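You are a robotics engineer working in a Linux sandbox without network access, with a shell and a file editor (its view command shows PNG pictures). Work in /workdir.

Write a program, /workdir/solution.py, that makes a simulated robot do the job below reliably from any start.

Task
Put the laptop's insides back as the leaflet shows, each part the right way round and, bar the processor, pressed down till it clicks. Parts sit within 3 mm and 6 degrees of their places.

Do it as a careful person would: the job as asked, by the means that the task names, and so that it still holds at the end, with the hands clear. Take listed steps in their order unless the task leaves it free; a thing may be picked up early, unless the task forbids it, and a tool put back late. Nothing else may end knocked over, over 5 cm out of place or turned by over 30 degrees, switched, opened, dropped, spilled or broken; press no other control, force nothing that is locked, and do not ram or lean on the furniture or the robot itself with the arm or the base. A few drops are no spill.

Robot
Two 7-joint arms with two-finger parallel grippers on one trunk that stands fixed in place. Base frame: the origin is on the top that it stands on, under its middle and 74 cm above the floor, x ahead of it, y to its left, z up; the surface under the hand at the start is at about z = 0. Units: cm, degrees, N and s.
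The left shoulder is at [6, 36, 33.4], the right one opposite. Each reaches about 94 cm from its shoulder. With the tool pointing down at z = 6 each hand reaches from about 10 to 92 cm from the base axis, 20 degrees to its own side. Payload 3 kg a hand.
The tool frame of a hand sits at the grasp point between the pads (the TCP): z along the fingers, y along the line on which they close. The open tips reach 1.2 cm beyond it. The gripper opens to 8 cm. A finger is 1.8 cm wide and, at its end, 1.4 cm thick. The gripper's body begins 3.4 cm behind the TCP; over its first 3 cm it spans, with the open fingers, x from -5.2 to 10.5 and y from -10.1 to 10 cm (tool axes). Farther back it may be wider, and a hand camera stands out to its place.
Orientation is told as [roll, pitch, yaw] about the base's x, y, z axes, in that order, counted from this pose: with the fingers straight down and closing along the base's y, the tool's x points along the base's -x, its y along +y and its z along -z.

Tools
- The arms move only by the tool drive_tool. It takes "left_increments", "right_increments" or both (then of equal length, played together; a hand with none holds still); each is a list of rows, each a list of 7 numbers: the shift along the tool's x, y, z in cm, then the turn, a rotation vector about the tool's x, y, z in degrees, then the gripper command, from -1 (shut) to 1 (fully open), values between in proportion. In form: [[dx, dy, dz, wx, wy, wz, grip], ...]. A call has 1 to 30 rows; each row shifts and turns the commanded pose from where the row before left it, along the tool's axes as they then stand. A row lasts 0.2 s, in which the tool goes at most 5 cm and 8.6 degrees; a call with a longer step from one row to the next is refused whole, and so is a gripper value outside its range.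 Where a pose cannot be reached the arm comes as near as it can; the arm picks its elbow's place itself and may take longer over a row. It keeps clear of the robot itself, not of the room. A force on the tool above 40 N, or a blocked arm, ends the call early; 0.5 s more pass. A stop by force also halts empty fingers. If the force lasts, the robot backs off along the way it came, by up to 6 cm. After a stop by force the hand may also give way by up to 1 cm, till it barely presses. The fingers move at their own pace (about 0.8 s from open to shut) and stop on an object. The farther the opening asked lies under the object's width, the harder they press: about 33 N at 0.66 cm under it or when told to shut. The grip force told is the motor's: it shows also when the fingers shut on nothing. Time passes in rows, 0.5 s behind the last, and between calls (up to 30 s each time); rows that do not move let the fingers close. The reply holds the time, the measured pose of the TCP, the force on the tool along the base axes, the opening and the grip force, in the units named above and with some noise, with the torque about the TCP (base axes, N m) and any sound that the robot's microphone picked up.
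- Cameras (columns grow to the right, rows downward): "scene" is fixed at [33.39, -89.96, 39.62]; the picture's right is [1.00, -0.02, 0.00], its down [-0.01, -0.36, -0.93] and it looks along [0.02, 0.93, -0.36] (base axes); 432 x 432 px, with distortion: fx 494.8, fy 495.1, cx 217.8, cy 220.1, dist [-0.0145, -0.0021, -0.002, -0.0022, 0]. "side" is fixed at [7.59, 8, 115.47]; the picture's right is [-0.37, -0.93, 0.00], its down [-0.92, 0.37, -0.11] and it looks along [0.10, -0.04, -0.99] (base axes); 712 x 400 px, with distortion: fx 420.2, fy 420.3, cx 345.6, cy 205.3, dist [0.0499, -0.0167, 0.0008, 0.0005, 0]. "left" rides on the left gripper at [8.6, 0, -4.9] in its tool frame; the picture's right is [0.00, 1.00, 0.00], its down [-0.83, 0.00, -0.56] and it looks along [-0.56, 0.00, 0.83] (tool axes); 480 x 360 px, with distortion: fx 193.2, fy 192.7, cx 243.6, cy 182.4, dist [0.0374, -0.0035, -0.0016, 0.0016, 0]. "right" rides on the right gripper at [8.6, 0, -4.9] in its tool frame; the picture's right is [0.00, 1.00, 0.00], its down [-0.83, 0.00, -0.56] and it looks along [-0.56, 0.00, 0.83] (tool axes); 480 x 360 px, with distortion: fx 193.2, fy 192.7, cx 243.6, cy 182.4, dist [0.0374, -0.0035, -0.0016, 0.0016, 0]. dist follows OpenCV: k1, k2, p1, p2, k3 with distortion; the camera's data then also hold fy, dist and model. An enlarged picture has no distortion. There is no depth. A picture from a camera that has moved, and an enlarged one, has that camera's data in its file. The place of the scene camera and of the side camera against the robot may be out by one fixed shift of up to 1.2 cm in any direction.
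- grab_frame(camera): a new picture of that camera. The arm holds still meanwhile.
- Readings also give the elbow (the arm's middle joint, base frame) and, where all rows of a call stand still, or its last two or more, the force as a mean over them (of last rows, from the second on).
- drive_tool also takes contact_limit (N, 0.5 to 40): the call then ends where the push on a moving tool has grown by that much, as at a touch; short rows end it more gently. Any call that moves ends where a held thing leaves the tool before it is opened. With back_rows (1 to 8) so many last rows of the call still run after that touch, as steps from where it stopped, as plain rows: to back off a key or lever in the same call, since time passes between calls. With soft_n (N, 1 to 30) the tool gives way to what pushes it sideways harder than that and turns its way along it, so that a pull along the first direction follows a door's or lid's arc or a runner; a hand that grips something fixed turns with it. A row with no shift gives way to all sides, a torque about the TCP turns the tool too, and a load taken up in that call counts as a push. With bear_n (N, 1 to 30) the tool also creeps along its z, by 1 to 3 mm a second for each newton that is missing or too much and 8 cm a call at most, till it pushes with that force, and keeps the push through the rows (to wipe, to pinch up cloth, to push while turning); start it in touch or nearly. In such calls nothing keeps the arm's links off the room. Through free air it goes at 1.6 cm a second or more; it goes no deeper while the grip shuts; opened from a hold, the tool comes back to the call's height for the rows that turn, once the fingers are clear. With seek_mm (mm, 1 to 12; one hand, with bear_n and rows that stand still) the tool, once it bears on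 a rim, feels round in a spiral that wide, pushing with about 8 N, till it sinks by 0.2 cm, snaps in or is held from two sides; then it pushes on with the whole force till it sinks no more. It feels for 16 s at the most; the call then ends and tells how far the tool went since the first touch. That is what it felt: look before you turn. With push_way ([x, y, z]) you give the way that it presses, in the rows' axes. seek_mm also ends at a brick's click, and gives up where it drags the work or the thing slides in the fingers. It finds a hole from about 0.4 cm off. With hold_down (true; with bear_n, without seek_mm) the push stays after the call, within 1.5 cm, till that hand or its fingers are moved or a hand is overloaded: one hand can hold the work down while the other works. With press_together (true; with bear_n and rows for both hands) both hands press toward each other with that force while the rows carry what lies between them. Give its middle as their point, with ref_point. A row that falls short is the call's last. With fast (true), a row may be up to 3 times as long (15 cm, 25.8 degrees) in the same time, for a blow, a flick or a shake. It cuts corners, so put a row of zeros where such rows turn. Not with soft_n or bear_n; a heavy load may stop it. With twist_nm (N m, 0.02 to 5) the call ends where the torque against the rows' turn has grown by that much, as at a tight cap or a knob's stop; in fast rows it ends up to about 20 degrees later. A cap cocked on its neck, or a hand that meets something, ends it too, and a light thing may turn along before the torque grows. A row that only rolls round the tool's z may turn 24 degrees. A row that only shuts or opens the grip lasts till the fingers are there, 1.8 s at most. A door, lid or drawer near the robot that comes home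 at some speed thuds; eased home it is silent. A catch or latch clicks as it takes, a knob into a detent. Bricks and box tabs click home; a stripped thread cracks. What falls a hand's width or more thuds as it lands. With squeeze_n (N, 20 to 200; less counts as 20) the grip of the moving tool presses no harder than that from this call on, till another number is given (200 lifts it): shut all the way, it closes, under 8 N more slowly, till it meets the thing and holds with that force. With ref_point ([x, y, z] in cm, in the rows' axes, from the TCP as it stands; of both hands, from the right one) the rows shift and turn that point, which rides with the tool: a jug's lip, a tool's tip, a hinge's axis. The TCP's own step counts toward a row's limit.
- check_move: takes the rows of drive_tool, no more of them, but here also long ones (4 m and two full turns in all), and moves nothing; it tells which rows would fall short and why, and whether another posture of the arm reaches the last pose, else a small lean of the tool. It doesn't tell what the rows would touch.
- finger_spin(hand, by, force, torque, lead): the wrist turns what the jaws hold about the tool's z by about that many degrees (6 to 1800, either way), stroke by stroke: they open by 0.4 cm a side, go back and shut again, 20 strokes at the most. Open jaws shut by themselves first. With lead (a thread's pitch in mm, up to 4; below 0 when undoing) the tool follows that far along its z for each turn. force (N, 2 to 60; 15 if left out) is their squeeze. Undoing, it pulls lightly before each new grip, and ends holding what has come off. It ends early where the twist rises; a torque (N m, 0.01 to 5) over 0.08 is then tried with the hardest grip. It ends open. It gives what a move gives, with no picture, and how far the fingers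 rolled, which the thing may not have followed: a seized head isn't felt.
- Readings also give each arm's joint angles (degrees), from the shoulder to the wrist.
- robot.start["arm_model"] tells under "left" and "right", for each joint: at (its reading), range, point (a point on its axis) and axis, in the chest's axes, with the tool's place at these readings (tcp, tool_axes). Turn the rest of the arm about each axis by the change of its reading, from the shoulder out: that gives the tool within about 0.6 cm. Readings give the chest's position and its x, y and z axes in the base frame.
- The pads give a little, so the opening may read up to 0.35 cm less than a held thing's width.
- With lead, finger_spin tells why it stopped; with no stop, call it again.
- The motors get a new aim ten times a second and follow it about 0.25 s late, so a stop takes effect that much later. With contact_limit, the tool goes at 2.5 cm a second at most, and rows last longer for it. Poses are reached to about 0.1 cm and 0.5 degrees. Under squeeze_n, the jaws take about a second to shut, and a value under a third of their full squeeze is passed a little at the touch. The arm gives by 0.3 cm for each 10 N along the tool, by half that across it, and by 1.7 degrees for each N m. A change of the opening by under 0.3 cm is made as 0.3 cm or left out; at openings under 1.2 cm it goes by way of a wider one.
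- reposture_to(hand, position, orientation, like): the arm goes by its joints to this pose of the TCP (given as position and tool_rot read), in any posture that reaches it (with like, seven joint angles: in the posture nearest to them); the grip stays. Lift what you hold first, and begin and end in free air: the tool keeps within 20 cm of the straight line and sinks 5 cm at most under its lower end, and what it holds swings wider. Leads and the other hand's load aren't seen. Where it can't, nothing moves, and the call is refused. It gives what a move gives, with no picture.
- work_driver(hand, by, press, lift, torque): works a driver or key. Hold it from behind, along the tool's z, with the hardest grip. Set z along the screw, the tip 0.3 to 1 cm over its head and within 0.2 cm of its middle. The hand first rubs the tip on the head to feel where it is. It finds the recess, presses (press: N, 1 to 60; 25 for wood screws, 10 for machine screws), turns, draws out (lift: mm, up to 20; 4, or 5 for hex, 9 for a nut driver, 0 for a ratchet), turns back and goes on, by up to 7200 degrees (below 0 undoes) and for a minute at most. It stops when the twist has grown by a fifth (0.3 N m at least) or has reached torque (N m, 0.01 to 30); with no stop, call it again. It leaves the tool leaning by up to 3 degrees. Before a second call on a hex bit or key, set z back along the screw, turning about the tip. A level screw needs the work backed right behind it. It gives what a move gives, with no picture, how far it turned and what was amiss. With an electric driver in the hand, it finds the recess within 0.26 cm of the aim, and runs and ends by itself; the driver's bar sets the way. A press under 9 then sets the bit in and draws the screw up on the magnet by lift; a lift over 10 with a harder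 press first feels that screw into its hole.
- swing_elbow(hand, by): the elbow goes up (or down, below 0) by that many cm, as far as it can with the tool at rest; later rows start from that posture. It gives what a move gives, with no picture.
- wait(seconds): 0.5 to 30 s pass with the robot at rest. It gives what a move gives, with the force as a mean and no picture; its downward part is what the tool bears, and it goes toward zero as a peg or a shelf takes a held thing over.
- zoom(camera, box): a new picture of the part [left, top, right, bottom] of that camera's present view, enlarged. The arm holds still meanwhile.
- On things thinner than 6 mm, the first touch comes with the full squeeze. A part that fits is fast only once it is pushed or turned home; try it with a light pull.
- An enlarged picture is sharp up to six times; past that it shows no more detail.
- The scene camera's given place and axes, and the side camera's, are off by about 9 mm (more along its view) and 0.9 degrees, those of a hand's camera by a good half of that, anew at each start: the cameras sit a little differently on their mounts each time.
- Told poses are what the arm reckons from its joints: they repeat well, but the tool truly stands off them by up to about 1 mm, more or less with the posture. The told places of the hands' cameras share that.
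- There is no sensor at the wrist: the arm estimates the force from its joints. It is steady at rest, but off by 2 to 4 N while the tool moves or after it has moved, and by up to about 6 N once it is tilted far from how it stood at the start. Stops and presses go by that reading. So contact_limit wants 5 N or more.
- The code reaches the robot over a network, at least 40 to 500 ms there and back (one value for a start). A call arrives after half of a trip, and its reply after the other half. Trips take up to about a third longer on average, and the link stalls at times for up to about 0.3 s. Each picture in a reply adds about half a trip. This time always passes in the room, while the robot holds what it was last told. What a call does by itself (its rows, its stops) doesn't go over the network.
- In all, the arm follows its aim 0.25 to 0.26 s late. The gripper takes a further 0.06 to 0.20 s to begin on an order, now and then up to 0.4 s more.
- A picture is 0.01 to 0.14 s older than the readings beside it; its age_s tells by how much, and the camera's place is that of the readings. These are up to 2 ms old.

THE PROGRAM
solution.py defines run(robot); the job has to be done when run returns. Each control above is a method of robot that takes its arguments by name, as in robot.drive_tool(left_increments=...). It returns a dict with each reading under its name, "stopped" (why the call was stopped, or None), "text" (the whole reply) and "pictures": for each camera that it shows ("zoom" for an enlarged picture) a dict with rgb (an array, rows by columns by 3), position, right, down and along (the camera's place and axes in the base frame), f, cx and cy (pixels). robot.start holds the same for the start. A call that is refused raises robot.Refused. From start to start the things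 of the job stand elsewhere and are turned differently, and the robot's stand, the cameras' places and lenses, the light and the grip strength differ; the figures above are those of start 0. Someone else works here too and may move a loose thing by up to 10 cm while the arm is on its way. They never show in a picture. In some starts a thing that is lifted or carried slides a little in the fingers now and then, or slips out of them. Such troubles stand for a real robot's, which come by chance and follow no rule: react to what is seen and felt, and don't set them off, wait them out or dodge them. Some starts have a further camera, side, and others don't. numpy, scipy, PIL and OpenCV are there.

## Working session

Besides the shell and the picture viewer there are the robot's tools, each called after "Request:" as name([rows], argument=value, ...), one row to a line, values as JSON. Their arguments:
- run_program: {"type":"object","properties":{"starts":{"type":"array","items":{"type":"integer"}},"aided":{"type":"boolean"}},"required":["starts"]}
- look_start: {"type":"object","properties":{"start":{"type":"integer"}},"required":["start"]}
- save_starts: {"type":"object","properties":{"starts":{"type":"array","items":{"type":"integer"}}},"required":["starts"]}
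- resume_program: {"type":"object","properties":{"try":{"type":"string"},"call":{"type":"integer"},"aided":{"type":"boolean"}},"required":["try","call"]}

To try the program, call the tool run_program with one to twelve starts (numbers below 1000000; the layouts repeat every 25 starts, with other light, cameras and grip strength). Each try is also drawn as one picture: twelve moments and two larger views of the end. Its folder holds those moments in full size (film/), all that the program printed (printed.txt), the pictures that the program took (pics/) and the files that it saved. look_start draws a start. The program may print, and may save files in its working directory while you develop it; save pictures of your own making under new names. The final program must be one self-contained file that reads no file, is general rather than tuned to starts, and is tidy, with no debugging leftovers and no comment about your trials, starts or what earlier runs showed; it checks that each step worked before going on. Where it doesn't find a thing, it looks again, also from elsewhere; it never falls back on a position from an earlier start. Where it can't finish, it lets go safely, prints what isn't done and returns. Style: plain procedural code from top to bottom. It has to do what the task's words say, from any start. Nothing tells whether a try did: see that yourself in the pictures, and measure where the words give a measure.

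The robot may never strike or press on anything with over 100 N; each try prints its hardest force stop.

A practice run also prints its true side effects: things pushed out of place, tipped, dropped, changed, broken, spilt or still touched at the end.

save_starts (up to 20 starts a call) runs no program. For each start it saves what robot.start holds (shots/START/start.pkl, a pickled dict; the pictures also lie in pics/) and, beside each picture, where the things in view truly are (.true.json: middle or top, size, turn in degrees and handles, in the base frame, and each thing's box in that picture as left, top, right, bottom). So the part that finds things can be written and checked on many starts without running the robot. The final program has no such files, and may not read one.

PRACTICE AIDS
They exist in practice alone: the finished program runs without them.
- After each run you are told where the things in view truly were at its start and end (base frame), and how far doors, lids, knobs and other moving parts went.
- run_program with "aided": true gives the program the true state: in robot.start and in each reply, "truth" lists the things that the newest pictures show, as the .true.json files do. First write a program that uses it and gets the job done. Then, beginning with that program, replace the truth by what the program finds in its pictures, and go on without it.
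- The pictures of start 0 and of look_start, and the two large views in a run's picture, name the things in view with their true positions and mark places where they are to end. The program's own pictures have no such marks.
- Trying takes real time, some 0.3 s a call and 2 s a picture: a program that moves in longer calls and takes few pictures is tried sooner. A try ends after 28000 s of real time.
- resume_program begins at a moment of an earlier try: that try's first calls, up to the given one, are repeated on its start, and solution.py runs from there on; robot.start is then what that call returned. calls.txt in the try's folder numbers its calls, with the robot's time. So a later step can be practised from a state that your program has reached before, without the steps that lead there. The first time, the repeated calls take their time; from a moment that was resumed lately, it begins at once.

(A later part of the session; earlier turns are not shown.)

```bash
cd /workdir; cat src/h_grasp.py src/i_handle.py src/x_aided.py src/x_base.py
```

```text
# ---------------------------------------------------------------- choosing a grip

def both_fingers(*openings):
    return np.concatenate([finger_points(opening) for opening in openings])


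def grips_on(part):
    """All ways to grip the part as it lies. A grip's frame stands on top of the handle, with y across it."""
    body = part.kind.body
    upright = np.abs(part.pose[2, :3]).argmax()
    up = np.eye(3)[upright] * np.sign(part.pose[2, upright])
    for rank, handle in enumerate(part.kind.handles):
        corners = body.solids[handle][0]
        middle, size = (corners.max(0) + corners.min(0)) / 2, np.ptp(corners, axis=0)
        for across in np.r_[np.eye(3), -np.eye(3)]:
            width, length = size @ np.abs(across), size @ np.abs(np.cross(across, up))
            if across @ up != 0 or width > 7.2:
                continue
            frame = shift(*(middle + up * size[upright] / 2))
            frame[:3, :3] = np.c_[np.cross(across, up), across, up]
            offsets = [offset for offset in (0, 0.5, -0.5, 1.2, -1.2, 2.4, -2.4, 4, -4) if abs(offset) < max(length / 2 - 0.6, 0.1)]
            for offset in offsets:
                for pitch in (0, 12, -12, 24, -24, 35, 45)[:1 if part.name == "coin cell" else 7]:
                    yield Record(frame=frame @ shift(x=offset), width=width, height=size[upright], pitch=pitch,
                                 cost=0.5 * rank + abs(offset) / length ** 0.5 + abs(pitch) / 25)


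def tool_on(grip, depth):
    """The tool's pose in the part's frame when the fingers reach that deep below the top of the handle."""
    tips = shift(-np.clip(grip.pitch / 50, -0.6, 0.6), 0, 0.75 * abs(np.sin(np.radians(grip.pitch))) - depth)
    return grip.frame @ tips @ turn(y=grip.pitch) @ DOWN @ shift(z=-TIP)


def depth_on_part(part, grip):
    """How deep the fingers can go before they meet the rest of the part."""
    points = apply(tool_on(grip, -3), both_fingers(grip.width + 0.2, grip.width + 0.9))
    points = points[np.argsort(points @ grip.frame[:3, 2])[:len(points) // 3]]
    return min(cast(part.kind.body, points, -grip.frame[:3, 2])[0].min() - 3.17, grip.height + 0.15, 1.1)


def depth_in_room(grip, pose, depth, heights, maps, spread):
    """How deep, up to depth, the fingers can go when the part is at the pose and they open by the spread."""
    fingers = both_fingers(grip.width + 0.1, grip.width + spread)
    for _ in range(4):
        tool = pose @ tool_on(grip, depth)
        room = min(room_below(heights, tool, fingers), room_below(maps.wide, tool, PALM_POINTS) - 0.3)
        if room > 0.02:
            return depth
        depth += room - 0.04
        if depth < -1:
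            break
    return -1.0


def strain_at(hand, tool):
    stances = [posture(hand, pose) for pose in (tool, raised(tool, 5))]
    crossing = max(0, -SIDE[hand] * tool[1, 3] - 8) / 12
    return max(stance.strain for stance in stances) + crossing if all(stances) else np.inf


def ways_to_pick(part, maps):
    """The grips that have room for the fingers, with their depth and the fingers' spread."""
    found = []
    for grip in grips_on(part):
        limit = depth_on_part(part, grip)
        good = min(grip.height - 0.06, 0.5)
        choices = []
        for heights, spread, cost in ((maps.roomy, 0.9, 0.0), (maps.sharp, 0.7, 0.6), (maps.sharp, 0.4, 1.2)):
            depth = depth_in_room(grip, part.pose, limit, heights, maps, spread)
            way_in = [part.pose @ tool_on(grip, depth - lift) for lift in (0.5, 1, 2, 3)]
            if depth > 0.55 * good and all(room_below(heights, tool, both_fingers(grip.width + spread)) > 0 for tool in way_in):
                choices.append((cost + 5 * max(0, 1 - depth / good), depth, spread))
                if depth >= good:
                    break
        if choices:
            cost, grip.depth, grip.spread = min(choices)
            grip.cost, grip.least = grip.cost + cost, min(good, 0.36)
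            found.append(grip)
    return found


def handy_grips(hand, part, grips, count):
    """The grips that suit this hand best."""
    costs = [grip.cost + strain_at(hand, part.pose @ tool_on(grip, grip.depth)) for grip in grips]
    return [grips[index] for index in np.argsort(costs)[:count] if np.isfinite(costs[index])]


def way_to_put(hand, part, grip, pose, maps, most_drop):
    """The plan to take the part by this grip and bring it to the pose, or None."""
    free = depth_in_room(grip, pose, grip.depth, maps.sharp, maps, 0.5)
    depth = min(grip.depth, max(free, grip.least))
    drop = max(0, depth - free)
    if drop > most_drop:
        return None
    tool = tool_on(grip, depth)
    strain = strain_at(hand, part.pose @ tool) + strain_at(hand, pose @ tool)
    cramped = depth_in_room(grip, pose, depth, maps.roomy, maps, 0.5) < depth - drop - 0.05
    cost = grip.cost + strain + 4 * drop + 0.8 * (drop > 0) + 0.4 * cramped + 0.5 * (hand != ROBOT.busy)
    return Record(hand=hand, grip=grip, tool=tool, depth=depth, drop=drop, goal=pose, cost=cost) if strain < 5 else None


def cheapest(plans):
    return min(filter(None, plans), key=lambda plan: plan.cost, default=None)


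def plan_to_seat(part, grips, maps):
    """The best plan that brings the part straight to its seat, or None."""
    if tilt_of(part.pose) > 45:
        return None
    plans = []
    for hand in HANDS:
        seats = [base_pose(hand, part) @ part.seat @ turn(z=yaw) for yaw in range(0, 360, part.kind.period)]
        plans += [way_to_put(hand, part, grip, seat, maps, 0.4) for grip in handy_grips(hand, part, grips, 30) for seat in seats]
    return cheapest(plans)
# ---------------------------------------------------------------- picking, placing and pressing

def close_in(hand, goal, way, distances):
    """Nears the goal from that way in stages, each of which makes up for the lag of the last."""
    for distance in distances:
        stage = shift(*way * distance) @ goal
        stopped = drive(hand, stage, pace=0.6, contact_limit=9)
        print("   stage %.2f" % distance, difference(tool_pose(hand), stage), stopped)
        if stopped or not arrived(hand, stage):
            raise Trouble(f"the {hand} hand did not get to {goal[:3, 3].round()}: {stopped or 'it fell short'}")


def bear_down(hand, force, **options):
    rows = [[0, 0, 0, 0, 0, 0, ROBOT.opening[hand] / 4 - 1]] * 6
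    return call("drive_tool", **{hand + "_increments": rows}, bear_n=force, push_way=list(-tool_pose(hand)[2, :3]), **options)


def close_views(hand, target, size, maps, turned=0):
    """Two pictures of a place, taken side by side."""
    for distance in 13 + size / 2 + np.array([0, 5, 12]):
        poses = vantage(hand, target, distance, maps, (-0.3 * distance, 0.3 * distance), turned=turned)
        if poses:
            views = []
            for pose in poses:
                travel(hand, pose, maps)
                views.append(picture_of(hand, target, 1.3 * size + 5))
            return views
    return []


def refit_in_hand(hand, part, view, looseness):
    """Measures how the part sits between the fingers."""
    tool = tool_pose(hand)
    guess = tool @ part.in_hand
    doubt = doubt_about(guess, tool @ shift(z=1), np.array([0.15, 0.05, 0.1, 0.7, 2.5, 0.7]) * looseness)
    pose = fit(part.kind.body, guess, [view], doubt, (0.4, 0.25, 0.12, 0.08))
    print("   in hand", (inverse(tool) @ pose)[:3, 3] - part.in_hand[:3, 3], rotation_of(inverse(tool) @ pose @ inverse(part.in_hand)), "score %.2f" % edge_score(part.kind.body, pose, [view]))
    part.in_hand = inverse(tool) @ pose
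    keep("inhand", part, pose, [view])


def pick_up(part, plan):
    hand, grip = plan.hand, plan.grip
    use(hand)
    ROBOT.opening[hand] = grip.width + grip.spread
    travel(hand, part.pose @ tool_on(grip, plan.depth - 3.5), onward=[part.pose @ plan.tool])
    view = picture_of(hand, middle_of(part), 1.3 * part.kind.size + 3)
    pose = fit(part.kind.body, part.pose, [view], [0.1, 0.1, 0.05, 0.7, 0.7, 1], (0.3, 0.15, 0.1))
    print("   relook", difference(pose, part.pose), "score %.2f" % edge_score(part.kind.body, pose, [view]))
    keep("relook", part, pose, [view])
    part.pose = pose
    goal = pose @ plan.tool
    close_in(hand, goal, pose[:3, :3] @ grip.frame[:3, 2], plan.depth + np.array([1.2, 0.4]))
    stopped = drive(hand, goal, pace=0.2, contact_limit=6)
    print("   down", stopped, difference(tool_pose(hand), goal), ROBOT.now[hand + "_force"])
    width = set_fingers(hand, 0)
    print("   width", width, grip.width, difference(tool_pose(hand), goal), ROBOT.now[hand + "_force"], ROBOT.now["stopped"])
    if not -0.4 < width - grip.width < 0.5:
        set_fingers(hand, grip.width + grip.spread)
        drive(hand, raised(tool_pose(hand), 4))
        raise Trouble(f"the {part.name} was not gripped as planned")
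    part.in_hand = inverse(tool_pose(hand)) @ pose
    part.in_hand[1, 3] = inverse(plan.tool)[1, 3]
    part.pose, ROBOT.held[hand] = None, part
    stopped = drive(hand, raised(tool_pose(hand), 1), raised(tool_pose(hand), 3.5), pace=1)
    print("   lifted", stopped, ROBOT.now[hand + "_grip_width"], ROBOT.now[hand + "_force"])
    refit_in_hand(hand, part, picture_of(hand, apply(tool_pose(hand) @ part.in_hand, part.kind.middle), 1.3 * part.kind.size + 2), 1)


def put_in_seat(part, plan):
    hand = plan.hand
    seat = plan.goal
    travel(hand, raised(seat @ inverse(part.in_hand), 3.2), onward=[seat @ inverse(part.in_hand)])
    refit_in_hand(hand, part, picture_of(hand, apply(tool_pose(hand) @ part.in_hand, part.kind.middle), 1.3 * part.kind.size + 2), 0.7)
    view = picture_of(hand, seat[:3, 3], part.kind.size + 9)
    view.hiding += [(part.kind.body, tool_pose(hand) @ part.in_hand)] + [(other.kind.body, other.pose) for other in ROOM.parts if other.seated and (other.name != "main board" or part.kind.base == "case")]
    base = base_pose(hand, part)
    found = fit(BASES[part.kind.base], base, [view], doubt_about(base, seat, np.array([0.1, 0.1, 0.04, 0.1, 0.1, 0.3])), (0.3, 0.15, 0.1))
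    keep("base", Record(name=part.kind.base), found, [view])
    print("   seat moved", difference(found @ inverse(base) @ seat, seat), "score %.2f" % edge_score(BASES[part.kind.base], found, [view]))
    seat = found @ inverse(base) @ seat
    goal = seat @ inverse(part.in_hand)
    entry = 0.25 - room_below(height_maps().roomy, seat, part.kind.points)
    close_in(hand, goal, UP, max(entry, plan.drop + 0.25) + np.array([1.0, 0.45, 0]))
    stopped = drive(hand, raised(goal, plan.drop - 0.03), pace=0.1, contact_limit=5)
    print("   down", stopped, difference(tool_pose(hand), goal), ROBOT.now[hand + "_force"])
    if plan.drop < 0.15 and part.name != "processor" and difference(tool_pose(hand), goal)[2] > 0.22:
        t0 = ROBOT.now["time_s"]
        reply = bear_down(hand, 7, seek_mm=2)
        print("   seek", "%.1f s" % (reply["time_s"] - t0), reply["stopped"], difference(tool_pose(hand), goal), ROBOT.now[hand + "_force"], "|", [l for l in reply["text"].splitlines() if not l.startswith(("left", "right", "chest", "time"))])
    set_fingers(hand, ROBOT.now[hand + "_grip_width"] + 0.7)
    print("   open", difference(tool_pose(hand), goal), ROBOT.now[hand + "_force"], ROBOT.now[hand + "_grip_width"])
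    ROBOT.held[hand], part.pose = None, raised(seat, 0.15)
    drive(hand, raised(tool_pose(hand), 1), raised(tool_pose(hand), 4), pace=1.5)
    view = picture_of(hand, middle_of(part), 1.3 * part.kind.size + 3)
    pose = fit(part.kind.body, part.pose, [view], doubt_about(part.pose, part.pose, np.array([0.1, 0.1, 0.1, 4, 4, 2])), (0.3, 0.15, 0.1))
    keep("after", part, pose, [view])
    print("   after", difference(pose, seat), "score %.2f" % edge_score(part.kind.body, pose, [view]), truth_of(part, pose))
    part.pose, part.seated = seat, True


def way_to_press(part):
    """The hand and the pose in which its shut fingertips rest on the middle of the part."""
    maps, body = height_maps(part), part.kind.body
    x, y = body.solids[1][0].mean(0)[:2] if part.name == "main board" else (0, 0)
    spots = [(x + dx, y + dy, 5) for dx in (-0.4, 0.4, 0) for dy in (-0.6, 0.6, 0)]
    top = part.pose @ shift(x, y, 5 - cast(body, np.array(spots), -UP)[0].min())
    choices = []
    for hand in HANDS:
        for yaw in range(0, 360, 90):
            for pitch in (0, 12, -12, 24):
                lean = np.radians(pitch)
                tool = top @ turn(z=yaw) @ shift(-0.75 * np.sign(lean) * np.cos(lean), 0, 0.75 * abs(np.sin(lean))) @ turn(y=pitch) @ DOWN @ shift(z=-TIP)
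                room = min(room_below(maps.sharp, tool, finger_points(0)), room_below(maps.wide, tool, PALM_POINTS))
                cost = strain_at(hand, tool) + abs(pitch) / 20 + 12 * max(0, 0.2 - room) + 0.7 * (hand != ROBOT.busy)
                choices.append(Record(hand=hand, tool=tool, cost=cost + gap(tool, tool_pose(hand))[1] / 300, pitch=pitch, room=room))
    return cheapest(choices)


def press_home(part):
    plan = way_to_press(part)
    hand = plan.hand
    print("   press", hand, plan.pitch, "room %.2f" % plan.room)
    use(hand)
    ROBOT.opening[hand] = 0
    travel(hand, raised(plan.tool, 2.5), onward=[plan.tool])
    close_in(hand, plan.tool, UP, [0.8])
    stopped = drive(hand, raised(plan.tool, -0.3), pace=0.15, contact_limit=5)
    print("   touch", stopped, difference(tool_pose(hand), plan.tool), ROBOT.now[hand + "_force"], ROBOT.now[hand + "_grip_width"])
    clicks = ROBOT.clicks
    for force in (12, 20, 30):
        t0 = ROBOT.now["time_s"]
        reply = bear_down(hand, force, **({"soft_n": 3} if SOFT else {}))
        print("   bear", force, "%.1f s" % (reply["time_s"] - t0), reply["stopped"], difference(tool_pose(hand), plan.tool), ROBOT.now[hand + "_force"])
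        if ROBOT.clicks > clicks:
            break
    drive(hand, raised(tool_pose(hand), 4), pace=1.5)
    print("   pressed", truth_of(part, part.pose))
KEPT=[]; SOFT=True
def keep(tag,part,pose,views): KEPT.append((tag,part.name,pose,[dict(pack(v),mount=MOUNT[v.hand]) for v in views]))
def truth_of(part,pose,hand=None):
    T=[t for t in call('zoom',camera=hand or ROBOT.busy,box=[0,0,480,360]).get('truth',[]) if t['name']==part.name]
    return min(T,key=lambda t:np.linalg.norm(t['centre']-pose[:3,3]),default=None)
def run(robot):
    ROBOT.api=robot; ROBOT.now=robot.start
    try: work(robot)
    finally: pickle.dump(KEPT,open('kept.pkl','wb'))
def setup(robot):
    stamp(ROOM.fixed,shape(ROBOT_BODY),np.eye(4))
    h='right'; use(h)
    c=np.array([36,-8,1.])
    travel(h,aimed_at(c,42,0,24)); v=picture_of(h,c,80)
    case=BASES['case']
    flat=from_above(v,1.2,0.4,(15,60,-45,30))
    cands=likely_poses(flat,pattern_of(case,np.eye(4),0.4),360,2)
    p=fit(case,cands[0][1],[v],[.5,.5,.5,1,1,1],(1.5,1.0,0.5))
    F=shift(*p[:2,3])@turn(z=-90)
    stamp(ROOM.fixed,shape(CASE+MATS+SURROUNDINGS),F)
    maps=height_maps()
    for h in HANDS:
        use(h); vs=[]
        for yaw,pitch in [(-80,30),(-80,0),(0,4),(0,30),(80,30),(80,4)]:
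            c=apply(F,[0,0,1.2]); g=aimed_at(c,22,bearing(h,c)-SIDE[h]*yaw,pitch)
            if not within_reach(h,g,maps): print('skip',h,yaw,pitch); continue
            travel(h,g,maps)
            for x in (-8,8): vs.append(picture_of(h,apply(F,[x,0,1.2]),26))
        q=fit(case,p,vs[::3],[.5,.5,.5,1,1,1],(1.2,))
        ROOM.case[h]=calibrate_mount(h,case,q,vs,(1.5,1.2,1.0,0.7,0.5,0.3,0.2,0.15,0.12,0.12,0.12))
        print(h,ROOM.case[h][:3,3],rotation_of(ROOM.case[h]),MOUNT[h][:3,3],rotation_of(MOUNT[h]),edge_score(case,ROOM.case[h],vs))
    ROOM.fixed[:]=0; stamp(ROOM.fixed,shape(ROBOT_BODY),np.eye(4))
    stamp(ROOM.fixed,shape(CASE+MATS+SURROUNDINGS),shift(*(ROOM.case['left'][:2,3]+ROOM.case['right'][:2,3])/2)@turn(z=-90))
    ROOM.board=KINDS[0].seats[0]
def work(robot):
    global SOFT
    setup(robot)
    SOFT=ROOM.case['left'][1,3]>0
    for k in KINDS:
        for seat,t in zip(k.seats,[t for t in robot.start['truth'] if t['name']==k.name]):
            p=new_part(k,seat); p.t=t; p.pose=shift(*t['centre'])@turn(z=t['yaw'])@shift(*-k.middle); ROOM.parts.append(p)
    for p in ROOM.parts:
        print(p.name,ROBOT.now['time_s'],p.t)
        try:
            h='left' if p.pose[1,3]>2 else 'right'; use(h); ROBOT.opening[h]=8
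            vs=close_views(h,middle_of(p),p.kind.size,height_maps())
            t=truth_of(p,p.pose) or p.t; B=p.kind.body
            starts=[shift(*t['centre'])@turn(z=t['yaw'])@turn(x=t['tilt']*np.cos(a),y=t['tilt']*np.sin(a))@shift(*-p.kind.middle) for a in np.arange(8 if t['tilt']>3 else 1)*np.pi/4]
            p.pose=max([fit(B,q,vs,[.2,.2,.2,3,3,2],(.4,.25,.15,.1)) for q in starts],key=lambda q:edge_score(B,q,vs))
            keep('close',p,p.pose,vs)
            print('   close',middle_of(p)-t['centre'],tilt_of(p.pose),edge_score(B,p.pose,vs))
            maps=height_maps(p); pl=plan_to_seat(p,ways_to_pick(p,maps),maps)
            print('   plan',pl and (pl.hand,'w %.2f'%pl.grip.width,pl.grip.frame[:3,3],'pitch',pl.grip.pitch,'depth %.2f drop %.2f cost %.1f'%(pl.depth,pl.drop,pl.cost),pl.grip.spread))
            if not pl: continue
            pick_up(p,pl); put_in_seat(p,pl)
            if p.name!='processor': press_home(p)
        except Trouble as e:
            print('TROUBLE',e)
            if any(ROBOT.held.values()): return
import pickle, time as _time
_log=open('log.txt','w')
def print(*a): _log.write(' '.join(map(str,a))+'\n'); _log.flush()
np.set_printoptions(precision=2,suppress=True,linewidth=170)
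def pack(v): return dict(rgb=np.uint8(v.rgb),told=v.told,hand=v.hand,f=v.f,centre=v.centre,tool=tool_pose(v.hand),w=ROBOT.now[v.hand+'_grip_width'])
_call=call; NCALL=[0]
def call(control,**a):
    r=_call(control,**a); NCALL[0]+=1
    for l in r['text'].splitlines():
        if l.startswith('heard'): print('   HEARD',NCALL[0],control,l)
    return r
```

```bash
cd /workdir; cat v/show; v/show runs/027_start6/log.txt 'stage|in hand|relook|lifted|width|open ' 190 | head -230
```

```text
#!/bin/bash
# v/show log [exclude regex]
sed -e 's/stopped in row \([0-9]*\) (.* hand): the force on the tool changed.*tool got/TOUCH\1/' -e "s/'size.*'yaw/'yaw/" -e "s/{'name': '[a-z ]*', //" -e "s/'//g" -e 's/\[ */[/g' -e 's/  */ /g' $1 | grep -v -E "^ (${2:-zzz})" | cut -c1-${3:-200}
right [36.42 -15.93 0.06] [0.08 0.07 -90.16] [-0.11 0.09 -0.84] [0.37 0.25 0.54] 0.6150235903987697
left [36.42 -16.01 -0.06] [0.1 0.09 -89.77] [0.35 -0.16 -0.07] [0.58 0.31 -0.7 ] 0.635949467563512
main board 56.9 centre: [48.7, 16.3, 1.7], yaw: 134.0, tilt: 0, foot_top_z: [0.8, 2.6]}
 close [-0.04 0.05 -0.11] 0.1605750265610318 0.4397420153072838
 plan (left, w 2.97, array([-0.44, 1.23, 1.31]), pitch, 0, depth 1.01 drop 0.00 cost 1.0, 0.9)
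 down None [-0.05 -0.02 -0.06 0.35 -0.23 -0.33] [0.9, -0.6, 2.4]
 seat moved [-0.01 0. 0.01 0. 0.01 -0.06] score 0.00
 down TOUCH9 [-0.01 -0.07 0.32 0.14 -0.07 0.09] [0.1, -0.7, 1.6]
 seek 17.5 s None [0. -0.01 0.11 -0.37 -0.46 -1.9 ] [3.2, -7.1, 5.5] | [the left tool went since the first touch: [-0.04, 0.08, -0.01]]
 after [-0.02 -0.12 0.13 0.03 -0.11 -0.14] score 0.45 centre: [41.1, -17.5, 2.5], yaw: -90.0, tilt: 0, foot_top_z: [1.6, 3.5]}
 press left 0 room 1.25
 touch TOUCH7 [0.01 -0.05 0.22 -0.03 0.1 0.03] [0.9, -1.1, 1.9] 0.0
 bear 12 2.0 s None [0.05 -0.06 0.2 -0.13 0.1 -0.07] [-1.8, 1.1, 11.7]
 HEARD 90 drive_tool heard: snap
 bear 20 2.0 s None [0.04 -0.04 0.09 -0.13 -0. 0.03] [-3.8, 6.7, 19.4]
 pressed centre: [41.2, -17.5, 2.4], yaw: -90.0, tilt: 0, foot_top_z: [1.5, 3.3]}
processor 126.8 centre: [22.6, -23.1, 0.8], yaw: -50.0, tilt: 14, foot_top_z: [0.0, 1.5]}
 close [0.04 0.05 -0.05] 14.093578842585943 0.6610353817800799
 plan (left, w 3.50, array([-0.5, 0. , 0.3]), pitch, 35, depth 0.16 drop 0.00 cost 5.6, 0.4)
 STRETCH
TROUBLE the left hand has no way to [21. -23. 5.]
cooling fan 148.9 centre: [24.4, 16.1, 1.4], yaw: 175.0, tilt: 0, foot_top_z: [0.8, 1.9]}
 close [-0.02 -0. -0.11] 0.4973514356058103 0.5652551262905353
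 plan (right, w 5.60, array([0. , 0. , 1.1]), pitch, 0, depth 0.96 drop 0.00 cost 1.2, 0.9)
 ELBOW [24.37 16.13 5.62] [26.7, 38.5, 41.6, 122.4, -44.9, 36.1, 105.5] [72.17 28.5 -1.43 125.42 0.93 26.5 75. ]
 down None [0.07 -0.03 -0.04 -0.13 0.3 0.16] [1.5, -1.8, 1.1]
 ELBOW [38.51 -3.7 5.79] [-19.0, 35.9, 55.1, 139.8, -61.6, 32.2, -2.7] [41.81 18.43 2.57 144.95 -0.95 15.77 -45. ]
 seat moved [-0.03 0.05 0.01 -0.01 0. -0.05] score 0.00
 down TOUCH6 [0.01 -0.02 0.26 -0.03 0.2 0.17] [0.7, 0.3, -0.9]
 seek 12.4 s stopped in row 6 (right hand): it sank and bears again, or is held from two sides; the commanded pose is now the measured one [-0.01 -0.02 0.22 -0.83 -0.09 -1.63] [0.8, -1.3, 2.
 after [-0.02 -0.03 0.19 -0.13 -0.05 -0.65] score 0.60 centre: [38.4, -3.8, 2.0], yaw: -91.0, tilt: 0, foot_top_z: [1.5, 2.6]}
 press right 0 room 1.20
 ELBOW [38.43 -3.69 6.22] [-17.4, 33.9, 54.4, 139.9, -57.9, 32.3, -4.5] [44.78 17.67 0.11 144.69 0.1 17.57 -45. ]
 touch TOUCH7 [0.04 -0.03 0.11 0.01 -0.1 -0.09] [0.9, 0.0, 1.0] 0.0
 bear 12 2.0 s None [0.06 -0.01 0.09 -0.09 -0.1 0.11] [-0.2, -3.0, 12.0]
 HEARD 142 drive_tool heard: snap
 bear 20 1.9 s None [0.07 -0.02 0. 0.01 0.1 0.21] [0.0, -4.9, 19.2]
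 pressed centre: [38.4, -3.8, 1.9], yaw: -90.0, tilt: 0, foot_top_z: [1.4, 2.5]}
heat sink 212.9 centre: [16.8, 6.9, 1.1], yaw: 16.0, tilt: 3, foot_top_z: [-0.4, 2.6]}
 ELBOW [36. -62. 36.] [-149.7, 57.0, 124.3, 138.7, -43.9, 84.5, 37.2] [-38.68 -27.83 -2.01 142.43 -1.07 65.39 0. ]
 close [0.09 0. -0.14] 2.213531799758283 0.5361525260662598
 plan (right, w 2.55, array([0. , 0. , 1.12]), pitch, 0, depth 0.73 drop 0.00 cost 0.6, 0.9)
 ELBOW [20.96 8. 6.01] [-6.6, 58.4, 69.8, 136.0, -77.0, 53.3, -77.3] [69.43 18.77 1.73 143.02 5.02 18.61 -130. ]
 down None [-0.03 -0.01 -0.03 -0.14 0.16 -0.21] [0.3, -1.4, 0.7]
 ELBOW [42.79 -12.59 7.23] [-44.0, 42.7, 67.4, 142.7, -69.8, 42.4, -10.7] [28.6 13.74 3.28 149.1 -3.59 16.98 -55. ]
 seat moved [-0.02 0. -0. -0. -0.01 -0.09] score 0.37
 down TOUCH10 [0.01 0.03 0.18 0.08 -0.32 0.13] [0.6, 0.8, 2.6]
 after [-0.04 0.07 0.22 -1.85 0.6 -0.7 ] score 0.42 centre: [42.8, -8.6, 2.6], yaw: -91.0, tilt: 1, foot_top_z: [1.2, 3.9]}
 press right 0 room 1.61
 ELBOW [42.8 -12.59 7.33] [-44.0, 41.8, 67.1, 142.9, -68.2, 41.2, -11.7] [37.19 13.6 -4.05 149.01 3.7 17.4 -60. ]
 touch TOUCH7 [0.04 -0.03 0.21 0. 0.11 -0.04] [0.4, -0.8, 1.5] 0.0
 bear 12 2.0 s None [0.08 0.01 0.19 0. 0.11 -0.04] [-0.9, -2.4, 10.6]
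 HEARD 183 drive_tool heard: snap
 bear 20 1.9 s None [0.04 0.02 0.09 -0.1 0.11 -0.04] [-4.7, -5.8, 21.8]
 pressed centre: [42.8, -8.5, 2.5], yaw: -91.0, tilt: 0, foot_top_z: [1.3, 3.7]}
coin cell 275.8 centre: [28.1, -57.0, 0.4], yaw: -92.0, tilt: 0, foot_top_z: [0.2, 0.5]}
 ELBOW [29.04 -63.69 6.04] [-105.3, 27.5, 51.7, 141.8, -30.6, 54.7, 17.6] [-41.51 16.24 -7.27 143.32 -0.53 48.47 -5. ]
 ELBOW [34.83 -57.6 6.04] [-97.5, 29.5, 54.8, 142.1, -28.2, 53.7, 26.7] [-45.57 16.24 7.27 143.32 0.53 48.47 5. ]
 close [0.08 -0.01 -0.06] 0.9339493401139635 0.6461492159177519
 plan (right, w 2.00, array([0. , 0. , 0.32]), pitch, 0, depth 0.21 drop 0.10 cost 3.2, 0.9)
 down None [0.02 -0.02 0.07 -0.27 -0.06 0. ] [1.3, -0.8, 0.5]
 ELBOW [37.62 -16.17 6.71] [-50.2, 33.2, 67.8, 153.7, -69.8, 32.3, -69.9] [32.84 8.55 -0.37 160.15 2.69 11.15 -120. ]
 seat moved [-0.07 -0.02 0.02 0.01 -0. -0.03] score 0.40
 down None [0.03 -0.04 0.12 -0.07 0.01 -0.31] [-0.4, -0.4, 1.3]
 after [0.03 -0.04 0.11 0.03 -0.12 -0.19] score 0.15 centre: [28.0, -57.8, 0.4], yaw: -95.0, tilt: 0, foot_top_z: [0.2, 0.5]}
 press right 0 room 0.18
 ELBOW [37.53 -16.17 6.16] [-48.2, 32.6, 65.7, 153.6, -70.0, 31.1, -69.5] [35.44 9.71 -2.55 160.01 3.19 10.25 -120. ]
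 touch TOUCH8 [-0. 0.06 -0.08 0.05 -0.32 -0.2 ] [1.0, -0.9, 2.9] 0.0
 bear 12 2.0 s None [-0. 0.06 -0.1 0.05 -0.32 -0.2 ] [0.0, -2.7, 12.0]
 bear 20 1.9 s None [-0. 0.06 -0.12 0.14 -0.37 -0.2 ] [-1.0, -3.9, 19.4]
 bear 30 2.0 s None [-0. 0.06 -0.13 0.09 -0.46 -0.2 ] [-2.2, -5.4, 29.2]
 pressed centre: [28.0, -57.8, 0.4], yaw: -95.0, tilt: 0, foot_top_z: [0.2, 0.5]}
radio card 324.2 centre: [37.7, -49.1, 1.0], yaw: -115.0, tilt: 0, foot_top_z: [0.8, 1.2]}
 close [0.03 0.06 -0.06] 1.2436028347423644 0.5533276876268641
 plan (right, w 3.00, array([0. , -0.5 , 0.32]), pitch, -12, depth 0.26 drop 0.00 cost 1.0, 0.9)
 ELBOW [37.34 -48.75 5.65] [-101.9, 32.0, 67.4, 154.2, -55.8, 40.3, -138.1] [-23.92 8.84 1.62 158.39 -2.18 24.82 -175. ]
 down None [0.03 -0.01 0.02 0.04 0.23 -0.18] [1.2, 0.6, 0.9]
 ELBOW [37.24 -11.42 6.78] [-42.1, 42.1, 68.0, 145.5, -53.7, 43.8, -107.7] [34.68 12.31 2.43 149.25 13.66 28.87 -155. ]
 seat moved [-0.05 -0.02 0.01 0. -0. 0.03] score 0.00
 down None [0.01 0.03 0.06 0.08 0.25 0.03] [1.1, -0.2, 3.6]
 after [-0.05 0.02 0.11 -0.18 -1.99 0.52] score 0.61 centre: [37.6, -11.5, 2.4], yaw: -90.0, tilt: 0, foot_top_z: [2.2, 2.6]}
 press right 0 room 0.26
 ELBOW [37.66 -11.41 6.25] [-37.4, 34.1, 63.0, 148.9, -66.9, 32.8, -95.2] [34.08 12.17 3.08 155.05 -2.85 12.76 -140. ]
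 HEARD 254 drive_tool heard: snap
 touch TOUCH8 [0.07 0.01 0.01 -0.1 0.2 0.04] [0.1, -0.8, 0.7] 0.0
 bear 12 2.0 s None [0.07 0.02 -0.06 -0.1 0.1 0.04] [0.2, -3.6, 13.5]
 bear 20 1.9 s None [0.08 0.02 -0.07 -0.1 0.1 0.04] [-3.0, -4.5, 20.4]
 bear 30 2.0 s None [0.07 0.03 -0.08 -0.1 0. 0.04] [-1.9, -6.9, 30.1]
 pressed centre: [37.7, -11.5, 2.3], yaw: -90.0, tilt: 0, foot_top_z: [2.1, 2.5]}
memory stick 372.9 centre: [24.6, -40.0, 1.0], yaw: -90.0, tilt: 0, foot_top_z: [0.8, 1.2]}
 close [0.05 0.07 -0.09] 0.11738060461731889 0.7627811350025013
 plan (right, w 3.00, array([0. , 0. , 0.3]), pitch, 45, depth 0.37 drop 0.00 cost 4.2, 0.7)
 down None [-0.04 0.01 0.02 -0.4 0.19 0.4 ] [0.6, -1.0, 1.3]
 seat moved [-0.05 -0.02 -0. -0. -0. -0.02] score 0.50
 down TOUCH5 [-0. -0.01 0.11 -0.15 -0.17 0.05] [2.1, -1.1, 1.7]
 after [0.03 0.02 0.13 0.1 0.36 0.09] score 0.72 centre: [44.1, -22.1, 2.4], yaw: -90.0, tilt: 0, foot_top_z: [2.2, 2.6]}
 press right 0 room 0.51
 touch TOUCH8 [0.08 -0.02 0.12 0.1 -0.09 0.39] [-1.0, 0.8, 1.0] 0.0
 bear 12 2.0 s None [0.1 0.02 0.09 0.1 -0.09 0.39] [-3.7, -0.3, 10.6]
 HEARD 293 drive_tool heard: snap
 bear 20 1.9 s None [0.08 0. -0.04 0.1 -0.19 0.49] [-5.4, -1.8, 19.3]
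 pressed centre: [44.0, -22.1, 2.3], yaw: -90.0, tilt: 0, foot_top_z: [2.1, 2.5]}
memory stick 421.1 centre: [24.6, -50.2, 1.0], yaw: -90.0, tilt: 0, foot_top_z: [0.8, 1.2]}
 close [0.06 0.04 -0.09] 0.5900699435518674 0.717297816961741
 plan (right, w 3.00, array([0. , 0. , 0.3]), pitch, 24, depth 0.37 drop 0.00 cost 3.3, 0.7)
 down None [-0.01 0.01 0.05 0.47 -0.08 0.03] [2.7, 0.0, -0.2]
 seat moved [0.01 -0.04 -0. -0. -0. 0.01] score 0.42
 down TOUCH4 [0. -0.06 0.17 0.28 -0.12 0. ] [2.4, -0.9, 1.2]
 after [-0.02 -0.02 0.13 0.12 0.23 -0.19] score 0.65 centre: [38.5, -22.1, 2.4], yaw: -90.0, tilt: 0, foot_top_z: [2.2, 2.6]}
 press right 0 room 0.51
 touch TOUCH7 [0.01 0.04 0.12 0.3 -0.2 -0.25] [-0.6, -0.1, -1.0] 0.0
 HEARD 328 drive_tool heard: snap
 bear 12 2.0 s None [0.07 0.05 -0.01 0.3 -0.3 -0.25] [-2.2, -0.4, 11.9]
 pressed centre: [38.4, -22.1, 2.3], yaw: -90.0, tilt: 0, foot_top_z: [2.1, 2.5]}
lid hinge 461.1 centre: [50.8, -20.9, 0.6], yaw: 28.0, tilt: 0, foot_top_z: [0.0, 1.3]}
 close [-0.04 0.03 -0.05] 1.0268710240179473 0.6765423807553557
 plan (right, w 0.90, array([0. , 0. , 1.25]), pitch, -12, depth 0.63 drop 0.00 cost 0.5, 0.9)
 down None [0.01 0.07 -0.01 -0.11 -0.21 -0.13] [-0.3, 1.2, -0.6]
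 seat moved [-0.04 0.02 0. 0. 0. -0.01] score 0.00
 down TOUCH5 [-0.02 0.08 0.3 0.21 0.1 0.19] [0.7, 2.8, 0.0]
 seek 12.4 s stopped in row 6 (right hand): it sank and bears again, or is held from two sides; the commanded pose is now the measured one [-0.04 0.1 0.1 0.31 0.1 -0.91] [0.6, -0.1, 0.1] | [
 after [-0.01 0.02 0.21 -0.04 -0.67 -0.7 ] score 0.71 centre: [45.8, -3.4, 2.1], yaw: 89.0, tilt: 0, foot_top_z: [1.5, 2.7]}
 press right 0 room 0.91
 touch TOUCH7 [-0.01 -0. 0.14 0.2 0.2 -0.03] [-0.1, 0.6, -0.1] 0.0
 bear 12 2.0 s None [0.06 0.06 0.09 0.3 0.1 0.07] [-3.2, -0.9, 12.3]
 HEARD 366 drive_tool heard: snap
 bear 20 1.9 s None [0.05 0.02 -0. 0.2 0. -0.13] [-5.2, -1.7, 20.0]
 pressed centre: [45.8, -3.4, 2.0], yaw: 90.0, tilt: 0, foot_top_z: [1.4, 2.6]}
lid hinge 521.4 centre: [8.9, -51.3, 0.6], yaw: -13.0, tilt: 0, foot_top_z: [0.0, 1.3]}
 close [0.05 -0.05 -0.14] 2.7733108472096735 0.6152720097299694
 plan (right, w 0.90, array([0.5 , 0. , 1.25]), pitch, 45, depth 0.62 drop 0.00 cost 4.0, 0.9)
 ELBOW [9.79 -51.31 5.36] [-12.6, 6.0, -38.7, 173.5, -35.7, 44.6, -2.5] [-129.76 21.06 67.25 170.36 -60.18 63.13 15. ]
 down None [-0.03 -0.01 0.06 -0.11 -0.23 -0.11] [3.7, -2.4, 2.3]
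 seat moved [0.07 0. -0. 0. -0. 0. ] score 0.00
 down None [-0. -0.02 -0.01 -0.31 0.04 -0.26] [0.6, -0.2, 1.1]
 after [0.04 -0.02 0.17 0.17 -0.23 0.15] score 0.90 centre: [45.8, -29.2, 2.1], yaw: 90.0, tilt: 0, foot_top_z: [1.5, 2.7]}
 press right 0 room 0.86
 touch TOUCH7 [0.05 -0.04 0.18 0.1 0.11 -0.14] [2.3, 0.4, 0.5] 0.0
 bear 12 2.0 s None [0.07 -0.03 0.15 0.1 0.11 -0.24] [-1.5, -0.8, 12.1]
 HEARD 402 drive_tool heard: snap
 bear 20 1.9 s None [0.05 -0. 0.05 0. 0.01 -0.24] [-4.9, -1.4, 20.7]
 pressed centre: [45.8, -29.2, 2.0], yaw: 90.0, tilt: 0, foot_top_z: [1.4, 2.6]}
port board 568.6 centre: [31.4, -51.5, 1.3], yaw: -90.0, tilt: 0, foot_top_z: [0.8, 1.8]}
 close [0.07 0.03 0.04] 0.2909309139510967 0.5932337089469982
 plan (right, w 4.00, array([0. , 0. , 0.32]), pitch, 24, depth 0.32 drop 0.00 cost 2.1, 0.9)
 down None [0. 0.03 0.01 0.02 -0.05 -0.28] [2.0, -1.8, 1.6]
 seat moved [0.03 -0.02 0. 0. 0. 0.03] score 0.00
 down TOUCH5 [0.05 -0.02 0.17 0.15 0.18 -0.2 ] [1.3, -0.1, 2.2]
 after [0.02 -0.06 0.22 -0.38 -0.56 -0.12] score 0.53 centre: [37.2, -30.0, 2.0], yaw: -90.0, tilt: 0, foot_top_z: [1.5, 2.5]}
 press right 0 room 1.03
 touch TOUCH7 [-0. 0. 0.17 -0. -0.2 -0.07] [0.7, -0.7, 1.7] 0.0
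 HEARD 437 drive_tool heard: snap
 bear 12 2.0 s None [-0.04 -0.01 0.05 -0. -0.2 -0.07] [-1.0, 0.7, 12.9]
 pressed centre: [37.2, -30.0, 1.9], yaw: -90.0, tilt: 0, foot_top_z: [1.4, 2.4]}
power jack 609.1 centre: [25.1, 23.2, 0.8], yaw: 85.0, tilt: 0, foot_top_z: [0.2, 1.4]}
 ELBOW [36. -62. 36.] [8.7, -38.0, -42.8, 140.5, -26.1, 71.5, 21.3] [-38.68 -27.83 -2.01 142.43 -1.07 65.39 0. ]
 close [-0.01 -0.05 -0.11] 1.6682827177584707 0.6210409821667465
 plan (right, w 1.40, array([0. , 0. , 1.2]), pitch, 0, depth 0.79 drop 0.00 cost 2.1, 0.9)
 down None [0.03 -0.03 0.01 -0.04 0.01 0.1 ] [0.2, -1.2, 0.2]
 seat moved [0. -0.05 0.01 0. -0. -0.02] score 0.00
 down TOUCH6 [-0.01 -0.01 0.29 0.04 -0.31 0.08] [0.6, 0.5, 1.3]
 seek 7.4 s stopped in row 6 (right hand): it sank and bears again, or is held from two sides; the commanded pose is now the measured one [0.15 -0.33 0.06 0.14 0.29 0.35] [0.0, 0.6, 2.1] | [
 after [0.11 -0.01 0.22 0.95 0.3 0.11] score 0.63 centre: [42.0, -30.6, 2.1], yaw: -90.0, tilt: 0, foot_top_z: [1.5, 2.7]}
 press right 0 room 0.87
 touch TOUCH7 [0.03 0. 0.15 -0.1 0.01 0.38] [1.5, -1.1, 0.6] 0.0
 bear 12 1.9 s None [0.04 0. 0.12 -0.1 0.01 0.28] [-1.0, -1.4, 11.8]
 HEARD 478 drive_tool heard: snap
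 bear 20 2.0 s None [0.04 0. 0.01 -0. 0.01 0.28] [-2.3, -0.4, 19.2]
 pressed centre: [42.0, -30.6, 2.0], yaw: -90.0, tilt: 0, foot_top_z: [1.4, 2.6]}
flat battery 674.7 centre: [58.6, -46.7, 0.5], yaw: 96.0, tilt: 0, foot_top_z: [0.0, 0.9]}
 close [0.02 0.06 -0.09] 0.7955369768896758 0.7271093037165564
 plan (right, w 5.40, array([0. , 0. , 0.9]), pitch, 0, depth 0.74 drop 0.00 cost 1.7, 0.9)
 down None [0.04 0.01 0.01 -0.12 0.2 0.15] [1.0, -0.3, 1.7]
 ELBOW [30.1 -20.38 5.9 ] [-47.5, -35.7, 104.9, 165.9, 84.7, 34.3, 67.3] [93.2 8.01 -44.64 170.28 54.04 7.44 85. ]
 seat moved [-0. -0.04 -0. 0. -0. -0.06] score 0.00
 down TOUCH6 [0.03 -0.07 0.19 0.11 0.01 -0.17] [1.6, -1.4, -1.0]
 after [0.03 -0.02 0.15 0.31 0.28 -0.12] score 0.71 centre: [30.1, -20.5, 1.9], yaw: -90.0, tilt: 0, foot_top_z: [1.5, 2.4]}
 press right 0 room 0.94
 ELBOW [30.12 -20.44 5.97] [-47.6, -34.8, 104.8, 166.2, 84.2, 33.6, 67.4] [95.99 8.18 -47.59 170.24 54.26 8.17 85. ]
 touch TOUCH7 [-0.04 0.02 0.15 -0.1 0. 0.03] [0.5, -1.2, 0.4] 0.0
 bear 12 1.9 s None [-0.04 0.02 0.12 -0.1 0. 0.03] [-1.8, -0.4, 12.2]
 HEARD 516 drive_tool heard: snap
 bear 20 1.3 s stopped in row 3 (right hand): the force on the tool passed its limit at 40 N (the readings are from after the stop); the commanded pose is now the measured one [-0.11 0.04 0.
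 pressed centre: [30.1, -20.5, 1.8], yaw: -90.0, tilt: 0, foot_top_z: [1.4, 2.3]}
hard drive 729.1 centre: [14.2, -17.3, 0.4], yaw: -109.0, tilt: 0, foot_top_z: [0.0, 0.8]}
 ELBOW [21.47 -18.25 8.94] [-30.0, -21.8, 85.4, 164.5, 35.5, 53.4, -17.5] [53.14 -4.14 -6.97 166.68 5.72 45.17 5. ]
 close [-0.04 0.11 0.04] 0.7751695660534516 0.5979209932788387
 plan (left, w 5.40, array([0. , 0. , 0.8]), pitch, 0, depth 0.36 drop 0.07 cost 2.4, 0.9)
 down None [0.05 0.04 -0.03 -0.12 0.03 0.25] [-0.3, -0.5, 3.3]
 seat moved [0.05 0.03 -0.01 -0. -0. -0.02] score 0.00
 down TOUCH7 [0. -0.11 0.24 0.02 -0.11 -0.22] [1.6, -1.3, 2.7]
 seek 5.8 s stopped in row 6 (left hand): it sank and bears again, or is held from two sides; the commanded pose is now the measured one [0.03 -0.15 0.14 0.12 0.09 -0.52] [-0.5, 1.8, 7.8] | 
 after [0.01 -0.08 0.13 -0.06 0.03 -0.36] score 0.72 centre: [30.1, -7.9, 1.9], yaw: -90.0, tilt: 0, foot_top_z: [1.5, 2.3]}
 press left 0 room 0.76
 touch TOUCH6 [-0.01 -0.05 0.23 -0.22 0.11 -0.11] [0.4, 0.4, 3.6] 0.0
 bear 12 2.0 s None [-0. -0.07 0.21 -0.22 0.01 -0.01] [-0.9, 2.6, 11.1]
 bear 20 1.9 s None [-0. -0.07 0.2 -0.22 0.01 -0.01] [-2.9, 6.5, 21.6]
 HEARD 557 drive_tool heard: snap
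 bear 30 2.0 s None [-0.03 -0.05 0.08 -0.22 0.01 -0.01] [-5.3, 10.0, 32.1]
 pressed centre: [30.1, -7.9, 1.8], yaw: -90.0, tilt: 0, foot_top_z: [1.4, 2.2]}
speaker 789.6 centre: [37.3, -39.2, 1.0], yaw: -86.0, tilt: 20, foot_top_z: [0.2, 1.9]}
 close [0.05 0.05 0.06] 19.449552202890086 0.7446066004700085
 plan (right, w 4.74, array([0. , 0. , 1.1]), pitch, 0, depth 0.63 drop 0.00 cost 0.4, 0.9)
 ELBOW [37.45 -40.69 5.43] [-102.2, 36.2, 65.2, 161.7, -49.2, 23.8, -83.0] [5.8 7.98 -14.32 160.95 55.08 26.2 -155. ]
 down None [0.02 0.02 0.03 -0.05 -0.23 -0.1 ] [0.0, -0.9, 1.3]
 seat moved [-0.06 0. -0.01 -0. 0.01 -0.06] score 0.00
 down TOUCH7 [-0. 0.09 0.15 -0.17 -0.07 -0.06] [-0.3, 0.6, 0.0]
 after [0.01 0.03 0.21 1.41 -0.04 -0.12] score 0.76 centre: [29.6, -1.7, 2.0], yaw: -90.0, tilt: 0, foot_top_z: [1.5, 2.6]}
 press right 0 room 1.19
 touch TOUCH7 [0.04 -0. 0.12 -0.1 -0.2 0.13] [1.8, -0.4, 0.4] 0.0
 bear 12 1.9 s None [0.05 0.04 0.09 -0.1 -0.2 0.23] [0.2, -4.2, 13.7]
 HEARD 595 drive_tool heard: snap
 bear 20 2.0 s None [0.03 0.01 -0. -0.1 -0.2 0.23] [0.4, -6.2, 19.8]
 pressed centre: [29.6, -1.7, 1.9], yaw: -90.0, tilt: 0, foot_top_z: [1.4, 2.5]}
speaker 838.8 centre: [38.9, -42.7, 1.4], yaw: -90.0, tilt: 0, foot_top_z: [0.8, 1.9]}
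 close [0.03 0.08 -0.02] 0.1302963913275556 0.7149241650413724
 plan (right, w 4.74, array([0. , 0. , 1.1]), pitch, 24, depth 0.67 drop 0.00 cost 3.0, 0.9)
 down None [0.01 0. -0. -0.26 0.2 -0. ] [1.7, -0.9, 1.8]
 seat moved [0.04 -0.02 0. 0. -0. 0.02] score 0.00
 down TOUCH6 [-0.03 -0.01 0.22 -0.03 -0.18 0. ] [1.2, 1.4, -0.4]
 after [-0.01 -0.02 0.2 -1.55 -0.24 -0.04] score 0.79 centre: [29.6, -30.3, 2.0], yaw: 90.0, tilt: 0, foot_top_z: [1.5, 2.6]}
 press right 24 room 1.15
 touch TOUCH6 [0.04 -0.03 0.21 -0.01 0. 0.01] [1.4, -0.1, 1.0] 0.0
 HEARD 630 drive_tool heard: snap
 bear 12 2.0 s None [0.07 -0.03 0.1 -0.1 0.1 -0.05] [-0.9, 0.3, 13.5]
 pressed centre: [29.6, -30.3, 1.9], yaw: 90.0, tilt: 0, foot_top_z: [1.4, 2.5]}
```

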